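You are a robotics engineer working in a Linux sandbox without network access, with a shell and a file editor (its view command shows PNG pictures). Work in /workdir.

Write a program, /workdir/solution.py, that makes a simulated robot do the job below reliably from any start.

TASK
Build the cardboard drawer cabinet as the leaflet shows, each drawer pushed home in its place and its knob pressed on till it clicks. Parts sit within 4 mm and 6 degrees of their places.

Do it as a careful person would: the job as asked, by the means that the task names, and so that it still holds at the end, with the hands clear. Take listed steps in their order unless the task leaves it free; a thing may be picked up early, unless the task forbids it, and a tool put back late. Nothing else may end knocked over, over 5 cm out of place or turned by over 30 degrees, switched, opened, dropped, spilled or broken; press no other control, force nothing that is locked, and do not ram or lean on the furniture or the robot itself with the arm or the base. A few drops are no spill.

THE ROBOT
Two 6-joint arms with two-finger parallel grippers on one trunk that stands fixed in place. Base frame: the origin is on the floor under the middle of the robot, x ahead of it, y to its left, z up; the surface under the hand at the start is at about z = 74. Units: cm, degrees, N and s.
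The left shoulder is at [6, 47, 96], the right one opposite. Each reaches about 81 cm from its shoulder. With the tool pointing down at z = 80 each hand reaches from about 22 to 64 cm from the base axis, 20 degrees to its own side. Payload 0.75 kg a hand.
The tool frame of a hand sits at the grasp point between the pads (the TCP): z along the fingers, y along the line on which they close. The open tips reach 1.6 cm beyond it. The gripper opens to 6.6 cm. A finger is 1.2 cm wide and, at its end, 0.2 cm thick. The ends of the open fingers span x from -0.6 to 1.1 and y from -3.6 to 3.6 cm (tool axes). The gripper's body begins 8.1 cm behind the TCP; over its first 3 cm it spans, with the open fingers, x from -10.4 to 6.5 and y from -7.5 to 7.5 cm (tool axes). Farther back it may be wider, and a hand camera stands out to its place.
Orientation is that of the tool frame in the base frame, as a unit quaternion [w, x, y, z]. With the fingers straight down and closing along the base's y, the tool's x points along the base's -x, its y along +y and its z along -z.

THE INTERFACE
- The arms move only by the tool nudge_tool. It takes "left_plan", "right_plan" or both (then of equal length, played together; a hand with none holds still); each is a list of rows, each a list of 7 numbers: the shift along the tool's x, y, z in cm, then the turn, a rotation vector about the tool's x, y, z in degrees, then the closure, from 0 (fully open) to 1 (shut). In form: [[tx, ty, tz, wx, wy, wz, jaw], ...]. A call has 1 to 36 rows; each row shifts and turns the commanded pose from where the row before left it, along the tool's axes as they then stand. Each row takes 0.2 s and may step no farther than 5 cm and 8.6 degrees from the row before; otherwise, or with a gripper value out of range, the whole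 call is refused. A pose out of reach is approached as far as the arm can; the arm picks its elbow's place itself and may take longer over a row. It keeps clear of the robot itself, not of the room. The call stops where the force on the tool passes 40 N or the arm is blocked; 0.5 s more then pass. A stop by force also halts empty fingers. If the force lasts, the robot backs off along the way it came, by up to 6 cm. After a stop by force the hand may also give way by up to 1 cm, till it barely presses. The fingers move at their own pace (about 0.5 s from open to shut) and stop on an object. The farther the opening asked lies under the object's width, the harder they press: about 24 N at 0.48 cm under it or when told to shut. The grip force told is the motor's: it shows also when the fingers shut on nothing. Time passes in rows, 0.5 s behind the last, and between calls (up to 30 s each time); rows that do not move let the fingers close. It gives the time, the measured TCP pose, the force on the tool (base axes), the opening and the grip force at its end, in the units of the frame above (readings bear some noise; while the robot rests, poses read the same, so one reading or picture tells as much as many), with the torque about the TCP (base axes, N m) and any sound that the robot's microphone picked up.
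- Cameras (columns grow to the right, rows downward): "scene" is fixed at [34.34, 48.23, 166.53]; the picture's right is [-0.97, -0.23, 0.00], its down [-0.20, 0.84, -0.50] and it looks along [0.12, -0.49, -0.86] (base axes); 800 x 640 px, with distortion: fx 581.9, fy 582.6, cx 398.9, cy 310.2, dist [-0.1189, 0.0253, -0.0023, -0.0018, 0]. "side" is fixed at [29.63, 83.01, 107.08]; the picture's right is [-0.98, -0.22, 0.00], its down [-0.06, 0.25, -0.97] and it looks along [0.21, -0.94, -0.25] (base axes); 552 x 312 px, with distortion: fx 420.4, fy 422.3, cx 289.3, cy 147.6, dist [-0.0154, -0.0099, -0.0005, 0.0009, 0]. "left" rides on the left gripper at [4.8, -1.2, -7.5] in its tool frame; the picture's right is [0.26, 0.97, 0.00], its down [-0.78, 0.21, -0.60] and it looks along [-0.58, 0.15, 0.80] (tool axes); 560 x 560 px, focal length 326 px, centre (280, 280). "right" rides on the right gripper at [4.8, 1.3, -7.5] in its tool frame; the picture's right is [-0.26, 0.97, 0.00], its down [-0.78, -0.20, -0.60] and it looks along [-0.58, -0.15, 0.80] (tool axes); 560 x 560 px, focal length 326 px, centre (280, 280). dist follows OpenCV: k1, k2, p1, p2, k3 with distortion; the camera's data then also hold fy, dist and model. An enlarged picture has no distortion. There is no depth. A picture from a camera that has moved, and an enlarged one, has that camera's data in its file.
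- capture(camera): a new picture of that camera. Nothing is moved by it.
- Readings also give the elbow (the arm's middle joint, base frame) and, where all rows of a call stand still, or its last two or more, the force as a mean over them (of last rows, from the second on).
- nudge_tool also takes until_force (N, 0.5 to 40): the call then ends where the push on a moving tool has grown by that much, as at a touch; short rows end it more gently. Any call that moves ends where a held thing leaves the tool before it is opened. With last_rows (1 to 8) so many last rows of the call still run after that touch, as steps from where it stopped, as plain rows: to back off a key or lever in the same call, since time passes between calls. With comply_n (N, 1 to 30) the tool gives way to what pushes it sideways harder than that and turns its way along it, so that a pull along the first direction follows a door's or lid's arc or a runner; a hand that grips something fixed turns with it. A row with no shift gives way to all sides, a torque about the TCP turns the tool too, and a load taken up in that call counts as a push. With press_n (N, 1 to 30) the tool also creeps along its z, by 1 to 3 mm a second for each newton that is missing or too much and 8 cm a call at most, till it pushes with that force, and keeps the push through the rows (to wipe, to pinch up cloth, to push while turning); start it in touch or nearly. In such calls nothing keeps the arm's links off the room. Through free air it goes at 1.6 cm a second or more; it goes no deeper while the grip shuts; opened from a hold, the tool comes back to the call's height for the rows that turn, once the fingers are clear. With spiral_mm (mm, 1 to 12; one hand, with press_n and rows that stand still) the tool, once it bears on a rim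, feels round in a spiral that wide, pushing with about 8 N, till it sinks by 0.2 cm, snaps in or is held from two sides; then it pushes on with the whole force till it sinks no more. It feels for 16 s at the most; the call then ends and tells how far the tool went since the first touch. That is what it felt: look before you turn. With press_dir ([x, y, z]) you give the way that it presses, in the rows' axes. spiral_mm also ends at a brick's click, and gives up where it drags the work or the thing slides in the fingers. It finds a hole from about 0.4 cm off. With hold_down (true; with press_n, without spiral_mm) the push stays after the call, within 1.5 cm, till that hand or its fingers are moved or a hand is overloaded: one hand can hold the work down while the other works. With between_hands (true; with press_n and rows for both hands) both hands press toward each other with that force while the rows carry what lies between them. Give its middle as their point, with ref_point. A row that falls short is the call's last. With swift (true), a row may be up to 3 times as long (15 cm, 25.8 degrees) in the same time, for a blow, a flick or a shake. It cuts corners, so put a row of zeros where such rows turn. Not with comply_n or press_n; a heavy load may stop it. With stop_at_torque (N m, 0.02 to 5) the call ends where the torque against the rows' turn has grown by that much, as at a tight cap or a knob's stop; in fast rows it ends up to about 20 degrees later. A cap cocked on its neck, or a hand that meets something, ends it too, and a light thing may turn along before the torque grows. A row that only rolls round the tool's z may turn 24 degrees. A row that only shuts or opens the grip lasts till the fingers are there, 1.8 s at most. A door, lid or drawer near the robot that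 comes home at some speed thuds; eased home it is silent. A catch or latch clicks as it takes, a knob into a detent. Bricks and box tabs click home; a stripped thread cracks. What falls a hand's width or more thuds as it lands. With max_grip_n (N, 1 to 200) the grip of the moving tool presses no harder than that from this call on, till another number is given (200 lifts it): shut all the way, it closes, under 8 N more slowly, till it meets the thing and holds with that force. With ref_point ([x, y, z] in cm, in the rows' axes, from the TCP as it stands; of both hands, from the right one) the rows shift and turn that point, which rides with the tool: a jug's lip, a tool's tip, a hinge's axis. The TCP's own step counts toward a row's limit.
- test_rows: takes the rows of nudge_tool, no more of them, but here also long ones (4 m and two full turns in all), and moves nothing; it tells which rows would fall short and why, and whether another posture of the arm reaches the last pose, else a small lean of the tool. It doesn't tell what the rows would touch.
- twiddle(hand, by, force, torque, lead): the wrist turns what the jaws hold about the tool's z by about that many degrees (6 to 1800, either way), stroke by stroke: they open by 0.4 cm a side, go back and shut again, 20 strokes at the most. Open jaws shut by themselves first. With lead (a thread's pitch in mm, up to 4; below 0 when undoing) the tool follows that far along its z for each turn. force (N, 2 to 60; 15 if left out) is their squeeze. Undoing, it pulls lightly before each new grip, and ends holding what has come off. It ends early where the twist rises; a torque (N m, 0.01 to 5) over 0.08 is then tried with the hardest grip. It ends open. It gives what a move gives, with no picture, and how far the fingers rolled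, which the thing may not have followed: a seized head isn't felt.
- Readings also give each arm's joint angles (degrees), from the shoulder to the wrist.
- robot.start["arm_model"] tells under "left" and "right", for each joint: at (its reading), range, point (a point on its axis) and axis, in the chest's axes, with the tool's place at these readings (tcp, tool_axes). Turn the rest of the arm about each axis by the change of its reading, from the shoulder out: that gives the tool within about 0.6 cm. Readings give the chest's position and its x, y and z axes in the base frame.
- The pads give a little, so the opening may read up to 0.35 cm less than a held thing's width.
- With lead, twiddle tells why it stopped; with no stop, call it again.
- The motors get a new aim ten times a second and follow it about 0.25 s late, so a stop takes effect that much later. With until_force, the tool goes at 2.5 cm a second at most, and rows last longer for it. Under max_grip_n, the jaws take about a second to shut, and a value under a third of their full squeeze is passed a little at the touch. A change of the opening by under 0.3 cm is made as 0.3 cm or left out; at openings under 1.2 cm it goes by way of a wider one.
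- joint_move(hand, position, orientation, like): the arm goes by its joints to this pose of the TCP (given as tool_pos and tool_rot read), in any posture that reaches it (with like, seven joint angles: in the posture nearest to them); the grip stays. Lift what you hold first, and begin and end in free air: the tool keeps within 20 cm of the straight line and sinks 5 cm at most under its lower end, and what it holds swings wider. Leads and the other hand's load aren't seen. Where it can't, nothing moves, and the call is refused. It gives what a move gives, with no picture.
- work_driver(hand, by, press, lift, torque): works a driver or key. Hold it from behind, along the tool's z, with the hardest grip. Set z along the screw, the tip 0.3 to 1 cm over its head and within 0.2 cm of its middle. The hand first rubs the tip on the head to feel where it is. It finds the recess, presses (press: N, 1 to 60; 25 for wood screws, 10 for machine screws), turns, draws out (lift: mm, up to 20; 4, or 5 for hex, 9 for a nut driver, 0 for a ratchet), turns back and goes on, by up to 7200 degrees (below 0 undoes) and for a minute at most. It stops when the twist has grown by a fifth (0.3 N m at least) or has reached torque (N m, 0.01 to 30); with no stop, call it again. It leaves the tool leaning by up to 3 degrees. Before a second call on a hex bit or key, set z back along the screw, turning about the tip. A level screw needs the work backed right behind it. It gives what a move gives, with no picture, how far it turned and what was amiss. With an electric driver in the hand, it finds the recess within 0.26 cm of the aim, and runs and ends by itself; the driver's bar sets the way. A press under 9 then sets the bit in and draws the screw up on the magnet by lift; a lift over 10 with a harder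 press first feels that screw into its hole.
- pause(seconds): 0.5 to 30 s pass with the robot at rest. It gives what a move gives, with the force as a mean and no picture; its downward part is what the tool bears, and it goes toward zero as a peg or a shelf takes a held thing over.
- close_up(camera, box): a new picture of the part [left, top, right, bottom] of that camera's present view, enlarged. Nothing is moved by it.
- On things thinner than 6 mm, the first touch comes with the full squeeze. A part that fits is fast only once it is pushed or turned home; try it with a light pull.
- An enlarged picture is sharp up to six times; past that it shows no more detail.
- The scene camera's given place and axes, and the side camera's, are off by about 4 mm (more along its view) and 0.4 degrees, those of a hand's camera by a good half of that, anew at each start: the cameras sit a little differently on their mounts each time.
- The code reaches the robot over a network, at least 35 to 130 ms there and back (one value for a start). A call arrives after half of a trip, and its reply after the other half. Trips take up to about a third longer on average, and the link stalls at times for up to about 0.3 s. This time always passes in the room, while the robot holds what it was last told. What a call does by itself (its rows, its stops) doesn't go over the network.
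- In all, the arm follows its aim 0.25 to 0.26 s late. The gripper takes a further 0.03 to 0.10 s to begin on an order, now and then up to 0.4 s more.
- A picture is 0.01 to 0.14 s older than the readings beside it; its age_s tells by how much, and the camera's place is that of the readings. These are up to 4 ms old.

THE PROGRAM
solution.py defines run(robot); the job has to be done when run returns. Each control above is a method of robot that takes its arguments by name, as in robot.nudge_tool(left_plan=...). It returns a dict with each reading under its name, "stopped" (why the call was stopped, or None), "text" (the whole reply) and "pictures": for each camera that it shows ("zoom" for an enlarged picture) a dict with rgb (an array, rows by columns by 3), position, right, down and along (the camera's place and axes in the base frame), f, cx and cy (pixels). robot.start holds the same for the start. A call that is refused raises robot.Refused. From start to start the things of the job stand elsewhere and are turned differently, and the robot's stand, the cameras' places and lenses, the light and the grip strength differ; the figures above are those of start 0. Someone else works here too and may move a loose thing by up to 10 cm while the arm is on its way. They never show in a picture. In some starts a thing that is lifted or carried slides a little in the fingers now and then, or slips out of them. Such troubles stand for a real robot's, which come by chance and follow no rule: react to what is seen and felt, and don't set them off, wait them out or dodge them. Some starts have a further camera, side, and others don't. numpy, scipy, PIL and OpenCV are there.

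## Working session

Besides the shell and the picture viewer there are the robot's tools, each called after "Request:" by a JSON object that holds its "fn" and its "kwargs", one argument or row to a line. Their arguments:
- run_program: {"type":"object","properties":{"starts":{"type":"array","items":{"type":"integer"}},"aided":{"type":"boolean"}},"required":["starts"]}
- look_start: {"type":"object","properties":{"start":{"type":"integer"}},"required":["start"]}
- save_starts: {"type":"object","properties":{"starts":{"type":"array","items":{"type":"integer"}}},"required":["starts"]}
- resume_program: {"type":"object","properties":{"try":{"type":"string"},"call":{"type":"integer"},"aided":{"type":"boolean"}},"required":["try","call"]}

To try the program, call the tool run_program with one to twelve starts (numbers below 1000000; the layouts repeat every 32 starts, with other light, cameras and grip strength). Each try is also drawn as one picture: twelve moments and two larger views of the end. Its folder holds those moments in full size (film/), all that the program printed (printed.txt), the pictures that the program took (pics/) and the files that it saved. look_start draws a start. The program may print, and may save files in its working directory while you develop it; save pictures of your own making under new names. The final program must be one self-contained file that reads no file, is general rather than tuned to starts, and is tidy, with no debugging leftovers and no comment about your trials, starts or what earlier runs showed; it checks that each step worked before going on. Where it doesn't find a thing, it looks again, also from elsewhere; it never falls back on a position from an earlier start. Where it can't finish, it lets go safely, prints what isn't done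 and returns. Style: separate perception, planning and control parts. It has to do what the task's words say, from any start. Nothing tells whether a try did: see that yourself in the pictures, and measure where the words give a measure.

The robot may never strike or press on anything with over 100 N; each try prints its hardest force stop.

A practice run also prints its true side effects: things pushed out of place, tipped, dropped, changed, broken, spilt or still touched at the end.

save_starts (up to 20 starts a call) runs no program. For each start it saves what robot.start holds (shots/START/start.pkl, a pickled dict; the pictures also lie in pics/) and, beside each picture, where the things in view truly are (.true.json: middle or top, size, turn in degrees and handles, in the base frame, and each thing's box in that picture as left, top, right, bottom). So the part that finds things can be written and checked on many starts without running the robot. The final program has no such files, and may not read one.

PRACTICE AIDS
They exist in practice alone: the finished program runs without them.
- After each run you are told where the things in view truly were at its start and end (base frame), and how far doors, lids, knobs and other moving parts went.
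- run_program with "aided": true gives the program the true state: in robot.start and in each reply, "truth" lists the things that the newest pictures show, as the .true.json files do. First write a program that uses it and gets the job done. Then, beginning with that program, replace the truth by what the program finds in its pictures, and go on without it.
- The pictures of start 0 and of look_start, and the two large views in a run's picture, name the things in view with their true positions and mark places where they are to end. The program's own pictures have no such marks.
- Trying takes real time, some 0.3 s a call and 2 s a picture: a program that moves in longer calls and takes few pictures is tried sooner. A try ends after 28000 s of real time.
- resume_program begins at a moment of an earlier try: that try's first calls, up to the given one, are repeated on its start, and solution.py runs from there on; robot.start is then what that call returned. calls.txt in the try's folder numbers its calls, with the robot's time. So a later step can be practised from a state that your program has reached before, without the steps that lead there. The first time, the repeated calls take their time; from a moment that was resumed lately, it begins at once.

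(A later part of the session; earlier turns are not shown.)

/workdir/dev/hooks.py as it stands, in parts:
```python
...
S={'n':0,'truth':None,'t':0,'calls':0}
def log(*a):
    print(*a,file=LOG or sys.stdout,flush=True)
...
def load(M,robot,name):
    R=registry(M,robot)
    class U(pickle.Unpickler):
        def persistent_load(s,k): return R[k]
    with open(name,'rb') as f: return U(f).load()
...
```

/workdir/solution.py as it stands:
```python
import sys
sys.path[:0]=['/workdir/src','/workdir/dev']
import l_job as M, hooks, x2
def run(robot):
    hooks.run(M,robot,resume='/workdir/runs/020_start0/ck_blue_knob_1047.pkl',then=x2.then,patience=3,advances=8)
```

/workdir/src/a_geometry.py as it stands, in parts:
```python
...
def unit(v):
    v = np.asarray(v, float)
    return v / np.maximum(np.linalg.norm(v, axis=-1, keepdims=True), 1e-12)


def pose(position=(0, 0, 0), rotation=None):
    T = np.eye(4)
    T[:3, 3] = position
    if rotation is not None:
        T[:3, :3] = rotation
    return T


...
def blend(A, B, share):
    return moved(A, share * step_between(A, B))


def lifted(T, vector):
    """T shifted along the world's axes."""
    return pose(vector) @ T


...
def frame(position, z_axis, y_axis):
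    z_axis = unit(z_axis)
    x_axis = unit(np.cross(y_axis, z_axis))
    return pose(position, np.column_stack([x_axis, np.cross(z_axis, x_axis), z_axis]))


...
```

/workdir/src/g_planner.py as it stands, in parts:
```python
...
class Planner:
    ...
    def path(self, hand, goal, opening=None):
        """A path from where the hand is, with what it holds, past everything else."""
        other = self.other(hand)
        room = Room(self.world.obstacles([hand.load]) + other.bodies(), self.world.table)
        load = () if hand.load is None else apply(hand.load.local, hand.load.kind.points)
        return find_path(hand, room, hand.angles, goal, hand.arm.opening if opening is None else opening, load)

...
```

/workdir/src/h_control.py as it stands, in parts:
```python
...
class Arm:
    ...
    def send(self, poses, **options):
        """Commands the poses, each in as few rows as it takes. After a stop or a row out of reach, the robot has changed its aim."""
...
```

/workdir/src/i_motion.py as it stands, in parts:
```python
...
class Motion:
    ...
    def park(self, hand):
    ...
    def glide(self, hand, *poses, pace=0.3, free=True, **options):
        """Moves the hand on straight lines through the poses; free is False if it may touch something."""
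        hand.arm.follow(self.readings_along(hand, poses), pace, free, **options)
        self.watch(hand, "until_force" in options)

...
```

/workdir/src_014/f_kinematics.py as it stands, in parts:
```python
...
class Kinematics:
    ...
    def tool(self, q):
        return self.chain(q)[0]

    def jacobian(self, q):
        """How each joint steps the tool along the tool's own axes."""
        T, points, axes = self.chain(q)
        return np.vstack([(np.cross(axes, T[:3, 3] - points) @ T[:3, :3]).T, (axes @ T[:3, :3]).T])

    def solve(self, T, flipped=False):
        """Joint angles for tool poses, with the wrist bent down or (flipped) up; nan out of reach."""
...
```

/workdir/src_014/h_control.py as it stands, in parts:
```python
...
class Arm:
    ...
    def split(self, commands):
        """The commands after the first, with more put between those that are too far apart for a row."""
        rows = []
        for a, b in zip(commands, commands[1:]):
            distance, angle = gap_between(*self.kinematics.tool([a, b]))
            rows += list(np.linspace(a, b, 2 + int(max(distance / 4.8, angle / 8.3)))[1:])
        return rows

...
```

Request:
{"fn": "resume_program", "kwargs": {
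  "try": "020_start0",
  "call": 1047,
  "aided": true
}}

```text
start 0: the program ran to its end; ended at 1501 s after 148 calls; force stops 0; side effects: cab knob3 is still touched; cab drawer blue is still touched; picture: runs/021_start0/film.png
truly, at the start (base frame, cm): cabinet plinth middle [54.2, -1.8, 75.7], turned 26.0 degrees; cabinet wall middle [53.8, 36.9, 77.4], turned -90.0 degrees; cabinet wall middle [53.8, 33.0, 77.4], turned -90.0 degrees; cabinet wall middle [53.8, 29.1, 77.4], turned -90.0 degrees; cabinet wall middle [53.8, 25.2, 77.4], turned -90.0 degrees; cabinet wall middle [53.8, 21.3, 77.4], turned -90.0 degrees; cabinet wall middle [53.8, 17.4, 77.4], turned -90.0 degrees; cabinet wall middle [53.8, 13.5, 77.4], turned -90.0 degrees; cabinet back middle [63.8, 25.2, 80.5], turned -90.0 degrees; cabinet deck middle [64.1, -28.7, 75.8], turned 102.0 degrees; cabinet roof middle [40.7, 25.2, 76.3], turned -90.0 degrees; wide blue drawer middle [50.9, -39.8, 79.1], turned -88.0 degrees; wide green drawer middle [50.4, -27.8, 79.1], turned -88.0 degrees; narrow red drawer middle [42.6, -34.1, 79.1], turned -88.0 degrees; narrow yellow drawer middle [45.7, -50.2, 78.8], turned -170.0 degrees; narrow white drawer middle [42.3, -23.3, 79.1], turned -127.0 degrees
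truly, at the end (base frame, cm): cabinet plinth middle [52.3, -3.0, 75.7], turned -94.0 degrees; cabinet wall middle [51.6, -12.6, 85.0], turned -93.0 degrees; cabinet wall middle [52.0, -6.2, 85.0], turned -93.0 degrees; cabinet wall middle [52.4, 0.1, 85.0], turned -93.0 degrees; cabinet wall middle [52.7, 6.5, 85.0], turned -93.0 degrees; cabinet wall middle [51.3, -12.5, 78.8], turned 87.0 degrees; cabinet wall middle [51.8, -3.0, 78.8], turned -94.0 degrees; cabinet wall middle [52.6, 6.6, 78.8], turned -94.0 degrees; cabinet back middle [57.1, -3.3, 81.9], turned -94.0 degrees; cabinet deck middle [51.9, -2.9, 82.1], turned -93.0 degrees; cabinet roof middle [52.9, -3.2, 88.8], turned -93.0 degrees; wide blue drawer middle [39.2, 4.0, 76.6], turned -94.0 degrees; wide green drawer middle [50.9, -7.7, 78.6], turned -93.0 degrees; narrow red drawer middle [51.8, 3.4, 84.8], turned -93.0 degrees; narrow yellow drawer middle [51.5, -2.9, 84.8], turned -93.0 degrees; narrow white drawer middle [51.1, -9.3, 84.8], turned -93.0 degrees
Could not fit the blue knob this time: the knob has slipped out of the right hand
Could not fit the blue knob this time: the cabinet is not where it was
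Could not fit the blue knob this time: the knob does not go in as it is held
```

```bash
cd /workdir; grep -v "^   #" runs/021_start0/log.txt | grep -v surprise | sed 's/wall\[[^;]*;//g' | cut -c1-210 | head -50;  grep "knob(held" runs/021_start0/log.txt | head -40 | cut -c1-100
```

```text
== blue knob t=0 call=1047 real=0
  route pick r w1.72 tilt32 c0.3 | fit r w1.72 tilt64 c1.0F 0.6s
  route pick r w1.72 tilt32 c0.3 | fit r w1.72 tilt64 c1.0F 0.6s
 pick knob  t=0 call=1047 real=1
    settle 0.40 -> 0.14 in 2
    settle 0.14 -> 0.09 in 2
  close_on right knob  t=1299 call=1056 real=17
    shut 1.54 of 1.72 off [0.01 0.   0.09]
  route fit r w1.72 tilt63 c0.8F 0.4s
 fit knob blue knob  t=1302 call=1059 real=22
   t=1308 right STOP stopped in row 24 (right hand): the held thing left the tool; the commanded pose is now the measured one 
!! SETBACK the knob has slipped out of the right hand t=1308 call=1060
  TRUTH plinth [50.4, -2.3, 75.7] -90.0        back[-0.1  4.6  7.9] y0 t1; deck[ 0.  -0.5  8.1] y0 t0; roof[-0.1  0.1 14.8] y0 t0; blue[-4.8 -1.1  4.6] y0 t90; green[ 4.7 -1.1  4.6] y0 t90; red[-6.4 -1.  10.8] 
  BELIEF green[-0.1  -0.08  0.11] white[-0.02 -0.06  0.02] deck[ 0.03  0.2  -0.02] back[ 0.28  0.14 -0.02] roof[-0.08  0.17 -0.05] yellow[-0.06 -0.05  0.04] red[-0.21 -0.13  0.13] blue[-0.04 -0.04  0.09]
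== blue knob t=1308 call=1060 real=30
 hunt knob t=1308 call=1060 real=30
  found knob [50.8 23.3 75.2] margin 3
  route pick l w1.22 tilt1 c2.0 | hand over l w1.22 tilt90 c0.2F,r w1.72 tilt52 c0.2[43. -5. 93.] | fit r w1.72 tilt45 c1.1 1.2s
  route pick l w1.22 tilt1 c2.0 | hand over l w1.22 tilt90 c0.2F,r w1.72 tilt52 c0.2[43. -5. 93.] | fit r w1.72 tilt45 c1.1 0.6s
 pick knob  t=1318 call=1066 real=53
    settle 0.82 -> 0.09 in 3
    settle 0.26 -> 0.17 in 2
  close_on left knob  t=1338 call=1076 real=70
    shut 1.17 of 1.22 off [ 0.11 -0.   -0.02]
  route hand over l w1.22 tilt91 c0.2F,r w1.72 tilt52 c0.2[43. -5. 93.] | fit r w1.72 tilt45 c1.1 0.4s
 hand_over knob   t=1341 call=1079 real=75
    settle 0.36 -> 0.08 in 2
    settle 0.33 -> 0.15 in 2
  close_on right knob  t=1361 call=1091 real=109
    shut 1.66 of 1.72 off [ 0.05  0.   -0.04]
   t=1368 left   left hand out of reach, approached as far as the arm can: row 8 (row 8: the arm can't take that pose from this posture; short by 2.3 cm and 3.0 degrees)
  route fit r w1.72 tilt44 c1.2 0.3s
 fit knob blue knob  t=1368 call=1097 real=121
  post_watcher  knob  t=1378 call=1099 real=135
    watcher ['left', 'right'] [46. 19. 97.]
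    settle 0.12 -> 0.11 in 2
    settle 0.12 -> 0.06 in 1
    settle 0.16 -> 0.02 in 2
   advance from [ 0.02 -1.06  0.    0.  ] call=1117
   advanced to [-0.3  -0.71 -0.03  0.  ] turn [ 1.2 -0.  -0.1] short 0.72 asked [-0.   -0.25 -0.  ]
    settle 0.25 -> 0.05 in 2
    settle 0.18 -> 0.05 in 2
    settle 0.11 -> 0.23 in 6
   advance from [ 0.16 -1.03 -0.17  0.  ] call=1138
   advanced to [-0.5  -0.74 -0.17  0.  ] turn [ 1.3 -0.2 -0.1] short 0.75 asked [-0.   -0.25 -0.  ]
    settle 0.20 -> 0.12 in 6
    settle 0.21 -> 0.13 in 6
    settle 0.20 -> 0.03 in 6
   advance from [ 0.01 -1.12  0.02  0.  ] call=1167
   advanced to [-0.03 -0.52  0.03  0.  ] turn [ 0.9 -0.7  0. ] short 0.53 asked [-0.   -0.25 -0.  ]
   #505 right knob(held) s0.53 n151 c0.79 ok [ 0.06  0.08 -0.3 ] [-1.1 -0.7  0.3]
   #512 left knob(held) s0.42 n385 c0.71 ok [ 0.28  0.1  -0.56] [-1.2  2.8  0.1]
   #512 left knob(held) s0.43 n385 c0.71 ok [ 0.28  0.1  -0.57] [-1.2  2.8  0.1]
   #513 left knob(held) s0.53 n380 c0.86 ok [ 0.39  0.16 -0.28] [-1.   0.9  0. ]
   #514 scene knob(held) s0.46 n126 c0.62 ok [-0.09 -0.05 -0.02] [-0.6  0.5  0.2]
   #515 right knob(held) s0.65 n54 c0.78 ok [0.11 0.04 0.05] [-0.1  0.4  0. ]
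   #516 right knob(held) s0.66 n55 c0.76 ok [ 0.03 -0.01  0.04] [-0.1  0.2 -0. ]
   #517 right knob(held) s0.47 n204 c0.66 ok [-0.09  0.12  0.08] [-1.3 -0.8 -0.2]
   #518 left knob(held) s0.41 n418 c0.74 ok [ 0.25  0.41 -0.82] [ 1.9 -0.2  0.4]
   #519 left knob(held) s0.54 n102 c0.76 ok [-0.02  0.05 -0.01] [ 0.5  0.2 -0.1]
   #520 right knob(held) s0.63 n80 c0.86 ok [ 0.01 -0.06  0.02] [-0.4 -0.5  0. ]
   #521 scene knob(held) s0.69 n58 c0.74 ok [ 0.   -0.04  0.01] [0.6 0.4 0.1]
   #522 side knob(held) s0.66 n47 c0.80 ok [-0.05  0.12 -0.01] [ 0.3  0.  -0.3]
   #523 left knob(held) s0.51 n100 c0.74 ok [-0.03 -0.02 -0.  ] [-0.2 -0.  -0.2]
   #524 right knob(held) s0.63 n81 c0.93 ok [ 0.06 -0.07  0.04] [0.1 0.  0. ]
   #525 left knob(held) s0.51 n97 c0.73 ok [-0.01  0.   -0.02] [-0.1  0.  -0.1]
   #526 right knob(held) s0.58 n82 c0.92 ok [ 0.08 -0.14  0.06] [ 0.   0.  -0.2]
   #527 left knob(held) s0.51 n98 c0.72 ok [-0.01 -0.03 -0.01] [ 0.   0.2 -0.1]
   #528 right knob(held) s0.59 n82 c0.92 ok [ 0.08 -0.14  0.07] [ 0.  -0.  -0.2]
   #529 left knob(held) s0.59 n61 c0.72 ok [-0.1   0.03 -0.  ] [ 0.3 -0.1 -0.2]
   #530 right knob(held) s0.49 n81 c0.91 ok [ 0.06 -0.11  0.07] [-0.3 -0.3 -0.2]
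   #531 scene knob(held) s0.69 n56 c0.81 ok [ 0.01 -0.01  0.01] [0.4 0.4 0.2]
   #532 left knob(held) s0.51 n99 c0.73 ok [ 0.01  0.03 -0.03] [-0.5 -0.1 -0.2]
   #533 right knob(held) s0.58 n83 c0.92 ok [ 0.06 -0.14  0.07] [ 0.  -0.1 -0.3]
   #534 left knob(held) s0.54 n96 c0.73 ok [-0.   -0.02 -0.  ] [-0.3  0.1 -0.2]
   #535 right knob(held) s0.55 n83 c0.92 ok [ 0.07 -0.13  0.07] [-0.1 -0.1 -0.1]
   #536 left knob(held) s0.54 n95 c0.73 ok [-0.   -0.02  0.02] [ 0.   0.1 -0.2]
   #537 right knob(held) s0.60 n82 c0.92 ok [ 0.07 -0.12  0.06] [-0.1 -0.1 -0. ]
   #538 left knob(held) s0.60 n62 c0.72 ok [-0.1  -0.01  0.02] [ 0.5 -0.1 -0.2]
   #539 right knob(held) s0.61 n84 c0.91 ok [ 0.06 -0.09  0.05] [-0.3 -0.6  0. ]
   #540 scene knob(held) s0.61 n60 c0.82 ok [ 0.02 -0.02 -0.02] [0.4 0.5 0.2]
   #541 left knob(held) s0.53 n97 c0.73 ok [-0.    0.04 -0.04] [-0.5  0.1 -0.3]
   #542 right knob(held) s0.60 n83 c0.92 ok [ 0.05 -0.11  0.06] [-0.2  0.1 -0.1]
   #543 left knob(held) s0.55 n97 c0.72 ok [-0.    0.   -0.02] [-0.1  0.1 -0.3]
   #544 right knob(held) s0.56 n85 c0.92 ok [ 0.06 -0.11  0.07] [-0.1 -0.1 -0. ]
   #545 left knob(held) s0.57 n96 c0.73 ok [-0.01 -0.01 -0.02] [-0.1  0.2 -0.4]
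   #546 right knob(held) s0.57 n83 c0.91 ok [ 0.07 -0.12  0.08] [-0.1 -0.1  0. ]
   #547 left knob(held) s0.62 n53 c0.76 ok [-0.03  0.02  0.11] [ 0.7  0.  -0.1]
   #548 right knob(held) s0.62 n82 c0.90 ok [ 0.08 -0.16 -0.02] [-0.6 -0.4  0.3]
   #549 scene knob(held) s0.61 n60 c0.77 ok [-0.02 -0.12 -0.17] [0.3 0.4 0.2]
```

```bash
cd /workdir; grep -v "^   #" runs/021_start0/log.txt | grep -v surprise | sed 's/wall\[[^;]*;//g' | cut -c1-250 | sed -n '51,75p'; awk '$1>=1108 && $1<=1180' runs/021_start0/moves.txt | sed 's/ q \[[^]]*\]//' | cut -c1-150;  awk '$1==1108 || $1==1109 || $1==1110' runs/021_start0/moves.txt | head -1 | cut -c1-90
```

```text
    bear right lead [-0.7 -0.  -0.  -0.7  0.   0. ] moved [ 0.33 -0.07  0.39] turned [0.  0.4 0.2] F [-0.7, 0.9, 0.0]
    bear right lead [-1.3 -0.  -0.1 -1.5  0.   0. ] moved [ 0.36 -0.01  0.33] turned [ 0.1  0.7 -0.2] F [-0.6, 6.0, -0.4]
    bear right lead [-1.3 -0.  -0.1 -1.4  0.   0. ] moved [ 0.57 -0.04  0.55] turned [-0.   1.1 -0.1] F [-1.3, 0.9, 0.2]
    bear right lead [-2.  -0.  -0.1 -2.1  0.   0. ] moved [ 1.49 -0.82  0.42] turned [-0.7  1.2  0.2] F [-0.2, 3.2, -0.2]
    bear right lead [0. 0. 0. 0. 0. 0.] moved [-0.05  0.02 -0.02] turned [ 0.  -0.2 -0. ] F [0.5, 3.6, -0.9]
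!! SETBACK the cabinet is not where it was t=1449 call=1179
  TRUTH plinth [52.3, -3.0, 75.7] -94.0        back[-0.   4.6  7.9] y1 t1; deck[ 0.  -0.7  8.1] y1 t0; roof[ 0.2  0.3 14.8] y1 t0; blue[-5.  -3.8  4.7] y-2 t93; green[ 4.8 -1.1  4.6] y1 t90; red[-6.3 -1.2 10.8] y2 t90; yellow[-0.  -1.1 10.8] y2 t90; 
  BELIEF green[-0.1  -0.08  0.11] white[-0.02 -0.06  0.02] deck[ 0.02  0.18 -0.02] back[ 0.27  0.14 -0.02] roof[ 0.06  0.12 -0.1 ] yellow[-0.06 -0.05  0.04] red[-0.21 -0.13  0.13] blue[-0.18 -0.07  0.09]
== blue knob t=1449 call=1179 real=299
 find_cabinet t=1449 call=1179 real=299
 visit  t=1464 call=1185 real=348
  route fit r w1.72 tilt49 c4.2 0.3s
 fit knob blue knob  t=1474 call=1187 real=354
  post_watcher  knob  t=1492 call=1189 real=385
    watcher ['left', 'right'] [34. 23. 87.]
!! SETBACK the knob does not go in as it is held t=1497 call=1195
  TRUTH plinth [52.3, -3.0, 75.7] -94.0        back[-0.   4.8  7.9] y0 t3; deck[-0.1 -0.4  8.1] y1 t0; roof[ 0.2  0.6 14.8] y1 t0; green[ 4.8 -1.1  4.6] y1 t90; red[-6.3 -0.9 10.8] y1 t90; yellow[-0.  -0.8 10.8] y1 t90; white[ 6.4 -0.8 10.8] y1 t90
  BELIEF green[-0.1  -0.08  0.11] white[-0.02 -0.06  0.02] deck[ 0.01  0.23 -0.02] back[ 0.23  0.42 -0.02] roof[ 0.23  0.6  -0.05] yellow[-0.06 -0.05  0.04] red[-0.21 -0.13  0.13] blue[-0.19 -0.04  0.1 ]
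END t=1497 calls=1195 real=412
1108 right n 2 dq [-0.5 -0.1  0.1 -0.8  0.5  0.2] lead [-0.2  0.7 -1.  -0.   0.5 -0.8] at [41.6  3.1 79.7] F [-2.5, -6.4, 2.0]
1109 right n 2 dq [ 0.   0.2 -0.7  0.6  0.6 -0.7] lead [ 0.   0.5 -0.4 -0.1 -0.1  0. ] at [41.6  3.1 79.7] F [-2.2, -8.3, 2.3]
1110 right n 2 dq [ 0.1  0.   0.4 -0.3 -0.4  0.2] lead [-0.  -1.2  0.2 -0.1 -0.2 -0.5] at [41.5  3.2 79.5] F [3.2, 8.1, -0.5]
1113 right n 2 dq [ 0.1 -0.3  0.6 -0.3 -0.1  0.3] lead [-0.  -1.2 -0.1  0.2 -0.1 -0.7] at [41.5  3.2 79.6] F [3.3, 8.0, -0.6]
1116 right n 2 dq [-0.4  0.2 -0.4 -0.3  0.3 -0. ] lead [-0.2  0.7 -0.9  0.3  0.1 -0.6] at [42.   3.1 79.7] F [-3.6, -9.2, 1.6]
1117 right n 2 dq [ 0.   0.1 -0.2  0.6  0.  -0.3] lead [ 0.   0.7 -0.7  0.   0.1 -0.3] at [41.9  3.2 79.6] F [-2.7, -7.8, 1.9]
1118 right n 5 dq [-0.3  0.6 -1.2  0.4 -0.  -1. ] lead [-0.7  0.8 -1.  -0.1 -0.2 -0.7] at [42.2  3.4 79.6] F [-6.4, -8.3, 2.4]
1122 right n 5 dq [ 0.7 -0.6  1.7 -1.3  0.1  2.6] lead [ 0.  -1.2  0.1 -0.4  0.4  0.3] at [41.6  3.4 79.5] F [4.3, 9.0, 0.1]
1125 right n 2 dq [-0.1  0.1 -0.3 -0.2  0.5  0.7] lead [-0.3  0.6 -0.7  0.3  0.2 -0.4] at [41.9  3.4 79.7] F [-3.9, -8.2, 2.0]
1126 right n 2 dq [-0.1  0.  -0.2  0.5  0.3 -1.9] lead [-0.3 -1.3  0.3  0.2 -0.1 -0.4] at [41.9  3.3 79.6] F [2.1, 5.4, 0.1]
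1129 right n 2 dq [-0.  -0.3  0.6  0.2 -0.1 -0.1] lead [-0.3 -1.2  0.2  0.1  0.1 -0.3] at [41.9  3.2 79.7] F [3.7, 8.4, -1.3]
1130 right n 2 dq [-0.1 -0.   0.1 -0.1 -0.2  0.2] lead [-0.3  0.8 -0.8  0.   0.2 -0.6] at [42.   3.2 79.7] F [-1.5, -2.5, 0.9]
1133 right n 2 dq [ 0.1 -0.1  0.7 -0.  -0.  -0. ] lead [ 0.   0.9 -0.4  0.1  0.4 -0.5] at [41.9  3.  79.4] F [0.7, 2.0, 1.0]
1134 right n 2 dq [ 0.1  0.5 -1.2  0.2  0.4 -0.3] lead [-0.1  0.5 -0.4 -0.2 -0.2 -0.2] at [42.   3.3 79.6] F [-3.2, -8.8, 1.4]
1135 right n 2 dq [ 0.  -0.1  0.2 -0.  -0.  -0.2] lead [-0.1 -1.5  0.5 -0.3 -0.4 -0.2] at [41.9  3.3 79.6] F [3.9, 9.0, 0.3]
1136 right n 2 dq [-0.1 -0.7  0.9 -0.5 -0.6  0.3] lead [-0.3 -1.  -0.2 -0.  -0.  -0.6] at [42.   3.2 79.8] F [3.9, 11.3, 0.2]
1137 right n 2 dq [-0.1  0.1  0.  -0.3 -0.   0. ] lead [-0.2  1.1 -1.2  0.2  0.6 -0.5] at [42.1  3.2 79.8] F [-2.2, -3.3, 1.8]
1138 right n 2 dq [ 0.   0.5 -0.4  0.4  0.4  0.1] lead [ 0.1  1.  -1.3  0.2  0.5 -0.6] at [42.   3.1 79.4] F [-3.1, -7.9, 0.7]
1139 right n 5 dq [-0.1  1.1 -2.1  0.7  0.1 -1.3] lead [-0.8  0.6 -0.8 -0.1 -0.1 -0.8] at [42.2  3.6 79.4] F [-3.1, -4.3, 1.5]
1143 right n 6 dq [ 0.6 -1.1  2.3 -1.5  0.2  2.4] lead [ 0.1 -1.  -0.3 -0.2  0.7  0.1] at [41.8  3.3 79.6] F [3.8, 10.3, -0.4]
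1146 right n 2 dq [-0.1 -0.3  0.1 -0.   0.5 -0.2] lead [-0.3 -0.7 -0.5  0.1 -0.  -0.3] at [42.   3.2 80. ] F [-0.8, 0.4, 0.7]
1147 right n 2 dq [-0.1  0.8 -0.   0.2 -0.  -0. ] lead [-0.2  0.8 -0.5 -0.1 -0.  -0.2] at [41.9  3.  79.1] F [-2.6, -4.6, 1.7]
1148 right n 2 dq [-0.  -0.1 -0.1 -0.1  0.1 -0.1] lead [-0.2 -1.2 -0.4  0.1 -0.1 -0.2] at [42.   3.  79.2] F [2.6, 4.9, 0.2]
1149 right n 2 dq [-0.1 -0.2 -0.  -0.1 -1.1  0.2] lead [-0.2 -1.2 -0.4  0.1  0.1 -0.4] at [42.1  3.4 79.5] F [0.8, 4.5, 0.8]
1150 right n 2 dq [-0.  -0.2 -0.   0.4  0.1 -0.2] lead [ 0.2 -1.1 -0.4 -0.3  0.5 -0.1] at [42.1  3.4 79.7] F [2.4, 5.4, 0.2]
1151 right n 2 dq [ 0.1  0.   0.  -0.1  0.5 -0.1] lead [ 0.2  0.9 -0.4 -0.1  0.4 -0.1] at [42.   3.3 79.7] F [-0.1, 0.0, 2.0]
1154 right n 2 dq [ 0.1  0.1  0.7 -0.3  0.1  0.5] lead [ 0.1  0.8 -0.8  0.2  0.3 -0.7] at [41.9  3.1 79.3] F [-1.7, -5.4, 2.1]
1155 right n 2 dq [ 0.2 -0.  -1.   0.1  0.1 -0.2] lead [-0.1 -1.2 -0.8 -0.   0.3 -0.2] at [41.9  3.6 79.8] F [0.0, 0.5, 0.5]
1156 right n 2 dq [-0.2 -0.1  0.1  0.   0.1  0.1] lead [-0.4 -1.2  0.  -0.   0.2 -0.4] at [42.   3.4 79.8] F [3.9, 9.2, -0.4]
1157 right n 2 dq [ 0.  -0.1  0.8 -0.3 -0.1  0.4] lead [-0.4 -1.1 -0.5  0.3  0.3 -0.8] at [41.9  3.2 79.5] F [2.7, 6.8, -0.7]
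1158 right n 2 dq [-0.1  0.4 -0.7  0.7  0.3 -0.4] lead [-0.3  0.6 -0.6  0.1 -0.  -0.1] at [42.   3.2 79.4] F [-1.9, -7.8, 2.2]
1159 right n 2 dq [-0.  -0.3 -0.   0.2 -0.3 -0.3] lead [-0.3 -1.2  0.1 -0.1 -0.1 -0.1] at [42.   3.3 79.7] F [3.7, 10.9, 0.0]
1162 right n 2 dq [ 0.2 -0.3  0.6 -0.3  0.2 -0. ] lead [-0.  -0.9 -0.1 -0.2  0.1 -0.1] at [41.9  3.3 79.8] F [2.6, 3.8, 1.2]
1163 right n 2 dq [ 0.   0.4  0.1 -0.1 -0.   0.4] lead [ 0.   0.7 -0.1  0.   0.1 -0.5] at [41.9  3.2 79.3] F [0.8, 0.1, 1.8]
1164 right n 2 dq [ 0.  -0.2 -0.1 -0.2 -0.3 -0. ] lead [-0.  -1.1 -0.7  0.2  0.4 -0.3] at [41.9  3.4 79.6] F [2.0, 5.6, -0.5]
1165 right n 2 dq [-0.2 -0.   0.1  0.2  0.3 -1. ] lead [-0.2  0.8 -0.9  0.1  0.2 -0.6] at [42.   3.1 79.5] F [-3.3, -7.5, 2.1]
1166 right n 2 dq [ 0.1  0.3 -0.3  0.   0.2 -0.1] lead [ 0.1  0.5 -0.7  0.1  0.1 -0.5] at [42.   3.2 79.4] F [-0.4, -3.1, 2.5]
1167 right n 2 dq [ 0.  -0.4  0.2  0.2 -0.2 -0.3] lead [ 0.  -1.1 -0.3 -0.1  0.4 -0.2] at [41.9  3.2 79.6] F [2.3, 6.3, 0.5]
1168 right n 5 dq [-0.5  0.6 -1.2  0.2 -0.2 -0.9] lead [-0.5  1.  -1.3 -0.1  0.4 -0.5] at [42.5  3.4 79.6] F [-6.2, -10.3, 4.0]
1172 right n 4 dq [-0.2 -0.3 -0.  -0.4  0.   0.1] lead [-0.7 -0.9 -0.8 -0.3  0.1 -0.4] at [43.   3.3 80. ] F [-0.7, 0.9, 0.0]
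1173 right n 4 dq [-0.2 -0.  -0.2 -0.7  0.  -0.1] lead [-1.4 -1.1 -0.6 -0.7  0.2 -0.2] at [43.4  3.3 80.3] F [-0.6, 6.0, -0.4]
1174 right n 4 dq [-0.3 -0.  -0.5 -1.   0.2 -0.1] lead [-1.3 -1.2 -0.4 -0.4 -0.  -0.2] at [43.9  3.3 80.8] F [-1.3, 0.9, 0.2]
1175 right n 4 dq [-1.4 -0.1 -0.  -1.4 -0.2  0. ] lead [-0.9 -1.1 -0.9 -0.7  0.4 -0.3] at [45.4  2.5 81.2] F [-0.2, 3.2, -0.2]
1176 right n 4 dq [ 0.  -0.  -0.   0.2 -0.  -0.1] lead [-0.1 -0.2 -0.5 -0.2  0.1 -0.2] at [45.3  2.5 81.2] F [0.5, 3.6, -0.9]
1177 right n 11 dq [2.6 0.5 1.2 2.4 1.  2.4] lead [ 0.3  0.6 -0.3  0.5  0.4 -0.4] at [42.3  3.2 79.5] F [1.8, 2.4, 0.2]
1180 left n 16 dq [ 37.5 -83.7  61.8  33.7  -8.2 -35.5] lead [ 1.2 -1.1  1.   1.   0.1  0.7] at [ 28.6  49.5 111.1] F [2.4, 1.1, 2.6]
1108 right n 2 q [ 67.1  55.7  63.2 -54.8  54.7 -78.6] dq [-0.5 -0.1  0.1 -0.8  0.5  0.2] 
```

```bash
cd /workdir; cat src/f_kinematics.py | sed -n 1,60p; cat > dev/t12.py <<'E'
import sys,re,glob,pickle; sys.path[:0]=['src','dev']
from l_job import *
np.set_printoptions(precision=1,suppress=True,linewidth=170)
st=pickle.load(open('shots/0/start.pkl','rb'))
K={s:Kinematics(s,st) for s in('left','right')}
A=[];B=[]
for f in glob.glob('runs/020_start*/moves.txt')+['runs/021_start0/moves.txt']:
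    last={}
    for l in open(f):
        side=l.split()[1]; v=[np.array([float(x) for x in g.replace(',',' ').split()]) for g in re.findall(r'\[([^\]]*)\]',l)]
        q,dq,lead,at,F=v
        if side in last and np.abs(dq).max()<2 and abs(q[4])>25 and np.abs(lead).max()<7:
            k=K[side]; T=k.tool(q*DEG); J=k.jacobian(q*DEG); Jb=np.vstack([T[:3,:3]@J[:3]/100,T[:3,:3]@J[3:]])
            M=np.linalg.inv(Jb.T)[:3]
            A.append(-M*(lead-last[side][0])*DEG); B.append(F-last[side][1])
        last[side]=(lead,F)
A=np.concatenate(A);B=np.concatenate(B); w=np.ones(len(B))
for _ in range(10):
    k=np.linalg.lstsq(A*w[:,None],B*w,rcond=None)[0]; r=B-A@k; w=1/np.sqrt(1+(r/1.5)**2)
print(len(B),k,np.median(np.abs(r)),np.sqrt(np.diag(np.linalg.pinv(A.T@A)))*1.5)
E
OMP_NUM_THREADS=1 python dev/t12.py
```

```text
from b_parts import *  # dev

# =============================================================================
# The arms' kinematics
# Joint angles (radians) count alike for both arms: waist, shoulder, elbow,
# forearm roll, wrist pitch, wrist roll.
# =============================================================================

UPPER_ARM, UPPER_BEND, FOREARM, HAND_LENGTH = 30.594, 11.31 * DEG, 30.0, 19.95
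JOINT_LOW = np.array([-120, -95, 24, -168, -100, -170]) * DEG
JOINT_HIGH = np.array([120, 68, 170, 168, 110, 170]) * DEG
TOOL_IN_WRIST = np.array([[0, 0, 1], [0, 1, 0], [-1, 0, 0.0]])


def about(axis, angles):
    """Rotation matrices about the x (0), y (1) or z (2) axis."""
    c, s = np.cos(angles), np.sin(angles)
    i, j = (axis + 1) % 3, (axis + 2) % 3
    R = np.zeros((*np.shape(angles), 3, 3))
    R[..., axis, axis], R[..., i, i], R[..., j, j], R[..., i, j], R[..., j, i] = 1, c, c, -s, s
    return R


class Kinematics:
    def __init__(self, side, start):
        self.shoulder = np.array(start["chest position"]) + start["arm_model"][side]["point"][1]
        self.signs = np.array([-1, 1, 1, -1, 1, -1]) if side == "left" else np.ones(6)

    def from_reading(self, angles):
        return np.delete(angles, 2) * self.signs * DEG

    def chain(self, q):
        """The tool's pose, and a point on each joint's axis with that axis."""
        q = np.asarray(q, float)
        waist = about(2, q[..., 0])
        lean = q[..., 1] + UPPER_BEND
        elbow = self.shoulder + UPPER_ARM * (waist[..., 0] * np.sin(lean)[..., None] + Z * np.cos(lean)[..., None])
        fore = waist @ about(1, q[..., 1] + q[..., 2] - math.pi / 2)
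        wrist = elbow + FOREARM * fore[..., 0]
        rolled = fore @ about(0, q[..., 3])
        pitched = rolled @ about(1, q[..., 4])
        T = np.zeros((*q.shape[:-1], 4, 4))
        T[..., :3, :3], T[..., :3, 3], T[..., 3, 3] = pitched @ about(0, q[..., 5]) @ TOOL_IN_WRIST, wrist + HAND_LENGTH * pitched[..., 0], 1
        base = np.broadcast_to(self.shoulder, elbow.shape)
        points = np.stack([base, base, elbow, wrist, wrist, wrist], axis=-2)
        axes = np.stack([waist[..., 2], waist[..., 1], waist[..., 1], fore[..., 0], rolled[..., 1], pitched[..., 0]], axis=-2)
        return T, points, axes

    def tool(self, q):
        return self.chain(q)[0]

    def jacobian(self, q):
        """How each joint steps the tool along the tool's own axes."""
        T, points, axes = self.chain(q)
        return np.vstack([(np.cross(axes, T[:3, 3] - points) @ T[:3, :3]).T, (axes @ T[:3, :3]).T])

    def solve(self, T, flipped=False):
        """Joint angles for tool poses, with the wrist bent down or (flipped) up; nan out of reach."""
        wrist = T[..., :3, 3] - HAND_LENGTH * T[..., :3, 2] - self.shoulder
        out, span = np.hypot(wrist[..., 0], wrist[..., 1]), np.linalg.norm(wrist, axis=-1)
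5208 [ 45.9  80.7  59.7  -6.  -78.2 -20.5] 1.32319904948183 [3.1 0.6 0.6 2.6 1.9 2. ]
```

```bash
cd /workdir; cat > dev/t12.py <<'E'
import sys,re,glob,pickle; sys.path[:0]=['src','dev']
from l_job import *
np.set_printoptions(precision=1,suppress=True,linewidth=170)
st=pickle.load(open('shots/0/start.pkl','rb'))
K={s:Kinematics(s,st) for s in('left','right')}
D=[]
for f in glob.glob('runs/020_start*/moves.txt')+['runs/021_start0/moves.txt']:
    last={}
    for l in open(f):
        side=l.split()[1]; v=[np.array([float(x) for x in g.replace(',',' ').split()]) for g in re.findall(r'\[([^\]]*)\]',l)]
        q,dq,lead,at,F=v
        if side in last and np.abs(dq).max()<2 and abs(q[4])>25 and np.abs(lead).max()<7:
            k=K[side]; T=k.tool(q*DEG); J=k.jacobian(q*DEG); Jb=np.vstack([T[:3,:3]@J[:3]/100,T[:3,:3]@J[3:]])
            D.append((Jb,(lead-last[side][0])*DEG,F-last[side][1]))
        last[side]=(lead,F)
for name,fn in [('inv',lambda J:np.linalg.inv(J.T)[:3]),('pinv3',lambda J:np.linalg.pinv(J[:3].T))]+[('damp%g'%d,lambda J,d=d:(np.linalg.inv(J@J.T+d*d*np.eye(6))@J)[:3]) for d in(.02,.05,.1,.2)]:
    A=np.concatenate([-fn(J)*dl for J,dl,_ in D]);B=np.concatenate([d[2] for d in D]); w=np.ones(len(B))
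    for _ in range(10):
        k=np.linalg.lstsq(A*w[:,None],B*w,rcond=None)[0]; r=B-A@k; w=1/np.sqrt(1+(r/1.5)**2)
    print(name,k,'%.2f'%np.median(np.abs(r)),'%.2f'%np.median(np.abs(B)))
E
OMP_NUM_THREADS=1 python dev/t12.py
```

```text
inv [ 45.9  80.7  59.7  -6.  -78.2 -20.5] 1.32 1.80
pinv3 [ 46.7 102.5 140.6  88.8 130.1   0. ] 1.34 1.80
damp0.02 [ 46.1  83.1  63.1  -6.3 -73.8 -21. ] 1.30 1.80
damp0.05 [ 47.1  92.8  79.   -5.3 -55.7 -22.1] 1.27 1.80
damp0.1 [ 49.5 105.5 119.8  -4.9 -28.4 -20.8] 1.30 1.80
damp0.2 [ 59.3 131.1 245.2  -5.4  12.8  -9.7] 1.39 1.80
```

```bash
cd /workdir; cat > dev/x3.py <<'E'
import hooks, numpy as np, pickle
def then(job):
    import l_job as M
    DEG=M.DEG; w=job.world
    for h in w.hands.values(): h.arm.snaps=0
    job.motion.park(w.hands['right'])
    h=w.hands['left']; arm=h.arm; out=[]
    p=np.array([35,4,M.TABLE_TOP+1.5]); rad=M.unit((p-arm.kinematics.shoulder)*[1,1,0])
    z=M.unit(-M.Z+0.35*rad); T=M.frame(p,z,np.cross(M.Z,rad))@M.pose(-M.FINGERTIP)
    q=arm.kinematics.solve(M.lifted(T,4*M.Z)); hooks.log('q',q/DEG)
    job.motion.go(h,q,0.0); job.motion.glide(h,T); job.motion.glide(h,M.lifted(T,-1.9*M.Z),pace=0.1,free=False)
    q0=arm.q; base=q0+arm.friction.lead(np.zeros(6))+np.array([0,1.8,1.3,0,0.5,0])*DEG
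    def cmd(d):
        c=base+np.array(d)*DEG; G=arm.kinematics.tool(c); arm.send([M.blend(arm.aim,G,.5),G,G,G,G,G]); r=hooks.S['reply']
        k=arm.kinematics; Tq=k.tool(arm.q); J=k.jacobian(arm.q); Jb=np.vstack([Tq[:3,:3]@J[:3]/100,Tq[:3,:3]@J[3:]])
        W=np.array(r['left_ft_force']+r['left_ft_torque']); tau=-Jb.T@W
        out.append((c,arm.q,W,tau)); hooks.log('cmd',d,'dq',((arm.q-q0)/DEG).round(2),'lead',((c-arm.q)/DEG).round(2),'tau',tau.round(2),'W',W)
    cmd([0]*6)
    for j,a in((3,3),(4,1.5),(0,3),(1,.8),(2,.8)):
        for s in(.5,1,0,-.5,-1,0):
            d=[0]*6; d[j]=s*a; cmd(d)
    pickle.dump(out,open('stiff.pkl','wb'))
    job.motion.glide(h,M.lifted(T,3*M.Z),free=False)
E
sed -i 's/x2/x3/g' solution.py
```

```text
(no output)
```

Request:
{"fn": "resume_program", "kwargs": {
  "try": "020_start0",
  "call": 1047,
  "aided": true
}}

```text
start 0: the program ran to its end; ended at 1354 s after 36 calls; force stops 0; side effects: none; picture: runs/022_start0/film.png
truly, at the start (base frame, cm): cabinet plinth middle [54.2, -1.8, 75.7], turned 26.0 degrees; cabinet wall middle [53.8, 36.9, 77.4], turned -90.0 degrees; cabinet wall middle [53.8, 33.0, 77.4], turned -90.0 degrees; cabinet wall middle [53.8, 29.1, 77.4], turned -90.0 degrees; cabinet wall middle [53.8, 25.2, 77.4], turned -90.0 degrees; cabinet wall middle [53.8, 21.3, 77.4], turned -90.0 degrees; cabinet wall middle [53.8, 17.4, 77.4], turned -90.0 degrees; cabinet wall middle [53.8, 13.5, 77.4], turned -90.0 degrees; cabinet back middle [63.8, 25.2, 80.5], turned -90.0 degrees; cabinet deck middle [64.1, -28.7, 75.8], turned 102.0 degrees; cabinet roof middle [40.7, 25.2, 76.3], turned -90.0 degrees; wide blue drawer middle [50.9, -39.8, 79.1], turned -88.0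 degrees; wide green drawer middle [50.4, -27.8, 79.1], turned -88.0 degrees; narrow red drawer middle [42.6, -34.1, 79.1], turned -88.0 degrees; narrow yellow drawer middle [45.7, -50.2, 78.8], turned -170.0 degrees; narrow white drawer middle [42.3, -23.3, 79.1], turned -127.0 degrees
truly, at the end (base frame, cm): cabinet plinth middle [50.4, -2.3, 75.7], turned -90.0 degrees; cabinet wall middle [50.2, -11.8, 85.0], turned -90.0 degrees; cabinet wall middle [50.2, 0.9, 85.0], turned -90.0 degrees; cabinet wall middle [50.1, 7.4, 85.0], turned -90.0 degrees; cabinet wall middle [50.0, -11.9, 78.8], turned 90.0 degrees; cabinet wall middle [49.9, -2.3, 78.8], turned -90.0 degrees; cabinet wall middle [50.0, 7.3, 78.8], turned -90.0 degrees; cabinet back middle [55.0, -2.2, 81.9], turned -90.0 degrees; cabinet deck middle [49.9, -2.3, 82.1], turned -90.0 degrees; cabinet roof middle [50.5, -2.2, 88.8], turned -90.0 degrees; wide blue drawer middle [49.3, 2.5, 78.6], turned -90.0 degrees; wide green drawer middle [49.3, -7.0, 78.6], turned -90.0 degrees; narrow red drawer middle [49.4, 4.1, 84.8], turned -90.0 degrees; narrow yellow drawer middle [49.4, -2.2, 84.8], turned -90.0 degrees; narrow white drawer middle [49.4, -8.7, 84.8], turned -90.0 degrees; drawer knob middle [34.5, -32.8, 75.5], turned -124.0 degrees
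```

```bash
cd /workdir; cut -c1-200 runs/022_start0/log.txt
```

```text
q [-56.    32.47  94.81   0.    33.44   0.  ]
cmd [0, 0, 0, 0, 0, 0] dq [-0.07  0.09 -0.29  0.15  0.56 -0.14] lead [ 0.53  1.41  2.8   0.39 -0.2  -0.2 ] tau [0.34 8.04 5.13 0.13 1.56 0.01] W [ 0.7  -2.2  14.3  -0.17 -0.08  0.  ]
cmd [0, 0, 0, 1.5, 0, 0] dq [-0.4   0.18 -0.44  1.79  0.67 -0.58] lead [ 0.85  1.32  2.94  0.26 -0.31  0.24] tau [0.35 9.34 5.31 0.16 1.4  0.07] W [-0.4  -0.8  17.6  -0.12 -0.04  0.06]
cmd [0, 0, 0, 3, 0, 0] dq [-0.61  0.18 -0.43  2.82  0.71 -0.35] lead [ 1.07  1.32  2.94  0.73 -0.35  0.01] tau [ 0.8  10.34  6.79  0.22  2.    0.07] W [ 0.8  -4.1  18.4  -0.06  0.03  0.05]
cmd [0, 0, 0, 0, 0, 0] dq [-0.14  0.18 -0.46  0.5   0.72  0.04] lead [ 0.59  1.32  2.97  0.05 -0.36 -0.38] tau [ 0.05  9.5   5.77 -0.04  1.58 -0.09] W [ 1.1  -1.5  17.5  -0.02 -0.06 -0.08]
cmd [0, 0, 0, -1.5, 0, 0] dq [ 0.09  0.14 -0.36 -0.61  0.58 -0.09] lead [ 0.37  1.36  2.87 -0.34 -0.22 -0.25] tau [ 0.14 10.71  6.98 -0.02  1.87 -0.11] W [ 2.3  -3.5  19.5   0.24  0.07 -0.1 ]
cmd [0, 0, 0, -3, 0, 0] dq [ 0.42  0.15 -0.38 -2.07  0.59 -0.02] lead [ 0.04  1.35  2.88 -0.38 -0.23 -0.33] tau [-0.66 10.91  7.14 -0.15  1.95 -0.14] W [ 3.7  -2.7  19.8   0.23  0.06 -0.13]
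cmd [0, 0, 0, 0, 0, 0] dq [ 0.08  0.12 -0.3  -0.33  0.56 -0.12] lead [ 0.38  1.38  2.81  0.88 -0.2  -0.23] tau [0.06 9.55 6.03 0.15 1.73 0.06] W [ 1.3  -2.3  17.3  -0.06 -0.02  0.06]
cmd [0, 0, 0, 0, 0.75, 0] dq [-0.    0.08 -0.3   0.04  0.71 -0.07] lead [ 0.46  1.41  2.81  0.51  0.4  -0.27] tau [ 0.34  8.03  6.99  0.12  2.67 -0.02] W [ 4.3  -7.4  11.7  -0.24 -0.16 -0.02]
cmd [0, 0, 0, 0, 1.5, 0] dq [-0.01  0.11 -0.36  0.03  0.82 -0.07] lead [ 0.47  1.39  2.86  0.52  1.04 -0.28] tau [ 0.25  8.99  8.27  0.02  3.16 -0.09] W [ 6.1  -9.6  12.7  -0.1  -0.16 -0.06]
cmd [0, 0, 0, 0, 0.0, 0] dq [-0.03  0.1  -0.33  0.2   0.75 -0.13] lead [ 0.49  1.39  2.84  0.35 -0.39 -0.21] tau [ 0.66 10.18  7.01  0.1   2.05 -0.06] W [ 1.9  -4.9  17.9   0.13  0.   -0.04]
cmd [0, 0, 0, 0, -0.75, 0] dq [-0.11  0.1  -0.28  0.59  0.61 -0.53] lead [ 0.56  1.4   2.79 -0.04 -1.    0.19] tau [ 0.68 10.57  4.91  0.21  0.77  0.05] W [-2.8   1.6  21.8   0.12  0.09  0.05]
cmd [0, 0, 0, 0, -1.5, 0] dq [-0.04 -0.14  0.44  0.25 -0.59 -0.22] lead [ 0.49  1.64  2.07  0.3  -0.55 -0.12] tau [ 0.12 11.37  5.44  0.03  0.82 -0.02] W [-1.4   1.7  23.6   0.37  0.21 -0.02]
cmd [0, 0, 0, 0, 0.0, 0] dq [-0.04 -0.13  0.33  0.28 -0.33 -0.24] lead [ 0.5   1.63  2.17  0.27  0.69 -0.1 ] tau [0.39 8.77 5.97 0.16 1.91 0.03] W [ 1.4  -3.5  15.2  -0.16 -0.08  0.03]
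cmd [1.5, 0, 0, 0, 0, 0] dq [ 0.08  0.05 -0.15 -0.29  0.47  0.18] lead [ 1.87  1.44  2.66  0.84 -0.12 -0.52] tau [ 2.11  9.23  5.07  0.39  1.26 -0.04] W [-3.4  -2.1  17.6  -0.13 -0.08 -0.04]
cmd [3, 0, 0, 0, 0, 0] dq [ 0.22  0.08 -0.14 -0.9   0.46  0.56] lead [ 3.24  1.42  2.65  1.45 -0.1  -0.9 ] tau [ 3.69  9.69  5.37  0.69  1.27 -0.05] W [-5.7  -4.   18.5  -0.13  0.   -0.08]
cmd [0, 0, 0, 0, 0, 0] dq [-0.06  0.09 -0.31  0.17  0.7  -0.26] lead [ 0.51  1.41  2.82  0.38 -0.35 -0.08] tau [-0.02 10.77  6.59  0.14  1.64  0.06] W [ 1.5  -2.3  20.2   0.18  0.17  0.05]
cmd [-1.5, 0, 0, 0, 0, 0] dq [-0.09  0.1  -0.37  0.19  0.76 -0.27] lead [-0.96  1.4   2.88  0.36 -0.4  -0.07] tau [-1.86 10.9   6.19 -0.24  1.5   0.02] W [ 3.4   1.3  20.9   0.09  0.06  0.02]
cmd [-3, 0, 0, 0, 0, 0] dq [-0.22  0.11 -0.42  0.68  0.79  0.04] lead [-2.33  1.38  2.93 -0.14 -0.44 -0.38] tau [-3.1  10.01  5.63 -0.51  1.29  0.01] W [ 5.3   2.7  19.4   0.22  0.05  0.04]
cmd [0, 0, 0, 0, 0, 0] dq [-0.14  0.11 -0.34  0.53  0.71 -0.08] lead [ 0.6   1.38  2.85  0.02 -0.35 -0.26] tau [ 0.22 10.48  6.36  0.11  1.57 -0.02] W [ 1.1  -2.2  19.7   0.13  0.18 -0.05]
cmd [0, 0.4, 0, 0, 0, 0] dq [-0.13  0.1  -0.3   0.54  0.62 -0.11] lead [ 0.59  1.8   2.81  0.01 -0.26 -0.23] tau [-0.38 12.44  7.4   0.    1.74 -0.02] W [ 2.1  -1.6  23.7   0.25  0.24 -0.05]
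cmd [0, 0.8, 0, 0, 0, 0] dq [-0.11  0.1  -0.26  0.36  0.53  0.05] lead [ 0.56  2.2   2.76  0.19 -0.17 -0.39] tau [-0.31 14.    7.89 -0.11  1.74 -0.13] W [ 1.4  -0.5  27.2   0.29  0.17 -0.14]
cmd [0, 0.0, 0, 0, 0, 0] dq [-0.14  0.08 -0.22  0.55  0.47 -0.19] lead [ 0.59  1.42  2.73 -0.   -0.11 -0.15] tau [ 0.2  11.13  7.27  0.04  1.95 -0.07] W [ 2.3  -3.8  20.3   0.21  0.16 -0.08]
cmd [0, -0.4, 0, 0, 0, 0] dq [-0.16  0.04 -0.17  0.6   0.46 -0.32] lead [ 0.61  1.06  2.67 -0.05 -0.1  -0.02] tau [ 0.23  9.39  6.94 -0.05  2.12 -0.13] W [ 3.5  -5.5  16.    0.19  0.06 -0.12]
cmd [0, -0.8, 0, 0, 0, 0] dq [-0.14  0.02 -0.18  0.59  0.56 -0.52] lead [ 0.6   0.67  2.69 -0.04 -0.2   0.17] tau [ 0.67  6.1   5.26  0.11  2.02 -0.04] W [ 2.5  -5.9   8.9  -0.18 -0.18 -0.02]
cmd [0, 0.0, 0, 0, 0, 0] dq [-0.16  0.03 -0.16  0.62  0.47 -0.54] lead [ 0.61  1.46  2.67 -0.07 -0.11  0.2 ] tau [ 0.71 10.05  7.07  0.1   2.12 -0.07] W [ 2.1  -5.3  17.5   0.11  0.03 -0.06]
cmd [0, 0, 0.4, 0, 0, 0] dq [-0.06  0.03 -0.14  0.09  0.43 -0.02] lead [ 0.51  1.46  3.05  0.46 -0.07 -0.32] tau [-0.06  9.65  6.49 -0.03  2.06 -0.05] W [ 2.3  -3.1  16.8  -0.1  -0.18 -0.02]
cmd [0, 0, 0.8, 0, 0, 0] dq [-0.04 -0.01 -0.   -0.04  0.19  0.1 ] lead [ 0.49  1.51  3.31  0.58  0.17 -0.44] tau [-0.1  11.6   9.31 -0.02  3.09 -0.1 ] W [ 6.2  -8.4  18.7   0.13  0.07 -0.1 ]
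cmd [0, 0, 0.0, 0, 0, 0] dq [-0.1   0.01 -0.08  0.34  0.34 -0.25] lead [ 0.55  1.49  2.58  0.2   0.02 -0.09] tau [0.37 9.2  5.7  0.15 1.66 0.03] W [ 0.5  -2.1  16.7  -0.13 -0.08  0.03]
cmd [0, 0, -0.4, 0, 0, 0] dq [-0.1   0.12 -0.43  0.33  0.91 -0.18] lead [ 0.55  1.37  2.54  0.21 -0.55 -0.16] tau [-0.1   8.12  3.96  0.01  0.83 -0.01] W [-0.9   1.7  16.2  -0.08 -0.06 -0.01]
cmd [0, 0, -0.8, 0, 0, 0] dq [-0.15  0.13 -0.43  0.58  0.87 -0.53] lead [ 0.6   1.37  2.14 -0.03 -0.51  0.19] tau [ 0.35 10.03  5.17  0.05  0.92 -0.03] W [-0.9   0.2  20.2   0.29  0.13 -0.02]
cmd [0, 0, 0.0, 0, 0, 0] dq [-0.08  0.04 -0.17  0.2   0.48 -0.13] lead [ 0.53  1.45  2.68  0.34 -0.12 -0.21] tau [ 0.23  9.9   6.22  0.1   1.77 -0.  ] W [ 1.1  -2.4  18.   -0.05 -0.04  0.  ]
```

```bash
cd /workdir; head -6 runs/022_start0/moves.txt | cut -c1-200; tail -1 runs/022_start0/moves.txt | cut -c1-200; python - <<'E'
import pickle,numpy as np
o=pickle.load(open('runs/022_start0/stiff.pkl','rb'))
L=np.array([c-q for c,q,W,t in o]);T=np.array([t for c,q,W,t in o]);Q=np.array([q for c,q,W,t in o])
for j in range(6):
    print(j,np.polyfit(L[:,j],T[:,j],1).round(2),np.corrcoef(L[:,j],T[:,j])[0,1].round(2))
E
```

```text
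1048 right n 17 q [  1.9 -39.4 115.8   1.5  81.5   1.7] dq [-34.4 -81.5  64.4 -22.7  12.8  57.8] lead [ 4.9  2.1 -1.2 -2.5  1.   3. ] at [ 28.2 -45.7 111.6] F [2.3, 0.7, 3.2]
1049 left n 11 q [-55.2  31.7  93.8  -3.7  32.5   0.8] dq [ -9.8   8.9  28.5  -2.3 -33.4 -46.1] lead [ 0.4 -0.3  1.9  0.6 -0.9 -0.5] at [35.5  3.3 82.4] F [0.5, -1.0, 3.7]
1050 left n 7 q [-55.1  36.4  96.   -4.   26.4   0.6] dq [ 0.2  4.7  2.2 -0.3 -6.2 -0.2] lead [ 0.5  0.1  1.3  0.4 -0.5 -0.5] at [35.3  4.  77.7] F [0.8, -1.1, 3.1]
1051 left n 8 q [-55.2  38.4  95.6  -2.9  25.8  -0.5] dq [-0.1  1.9 -0.5  1.1 -0.6 -1.1] lead [ 0.7  1.   0.8 -0.2 -1.9  0.5] at [35.3  4.2 76.3] F [-12.7, 17.2, 21.8]
1052 left n 6 q [-55.2  38.4  95.3  -2.7  26.3  -0.6] dq [-0.1  0.1 -0.3  0.2  0.6 -0.1] lead [ 0.5  1.4  2.8  0.4 -0.2 -0.2] at [35.2  4.2 76.3] F [0.7, -2.2, 14.3]
1053 left n 6 q [-55.6  38.5  95.1  -1.1  26.4  -1.1] dq [-0.3  0.1 -0.1  1.6  0.1 -0.4] lead [ 0.9  1.3  2.9  0.3 -0.3  0.2] at [35.2  4.1 76.3] F [-0.4, -0.8, 17.6]
1083 left n 7 q [-54.9  34.1  95.2  -3.5  31.5   0.6] dq [ 0.4 -4.3 -0.2 -0.9  5.2  1.2] lead [ 0.4 -1.6  1.1  0.2 -0.5 -0.2] at [35.2  4.4 79.7] F [2.7, -3.5, -2.9]
0 [71.68 -0.46] 0.96
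1 [263.75   3.43] 0.73
2 [120.74   0.52] 0.48
3 [19.02 -0.02] 0.65
4 [66.48  1.95] 0.76
5 [ 5.51 -0.01] 0.37
```

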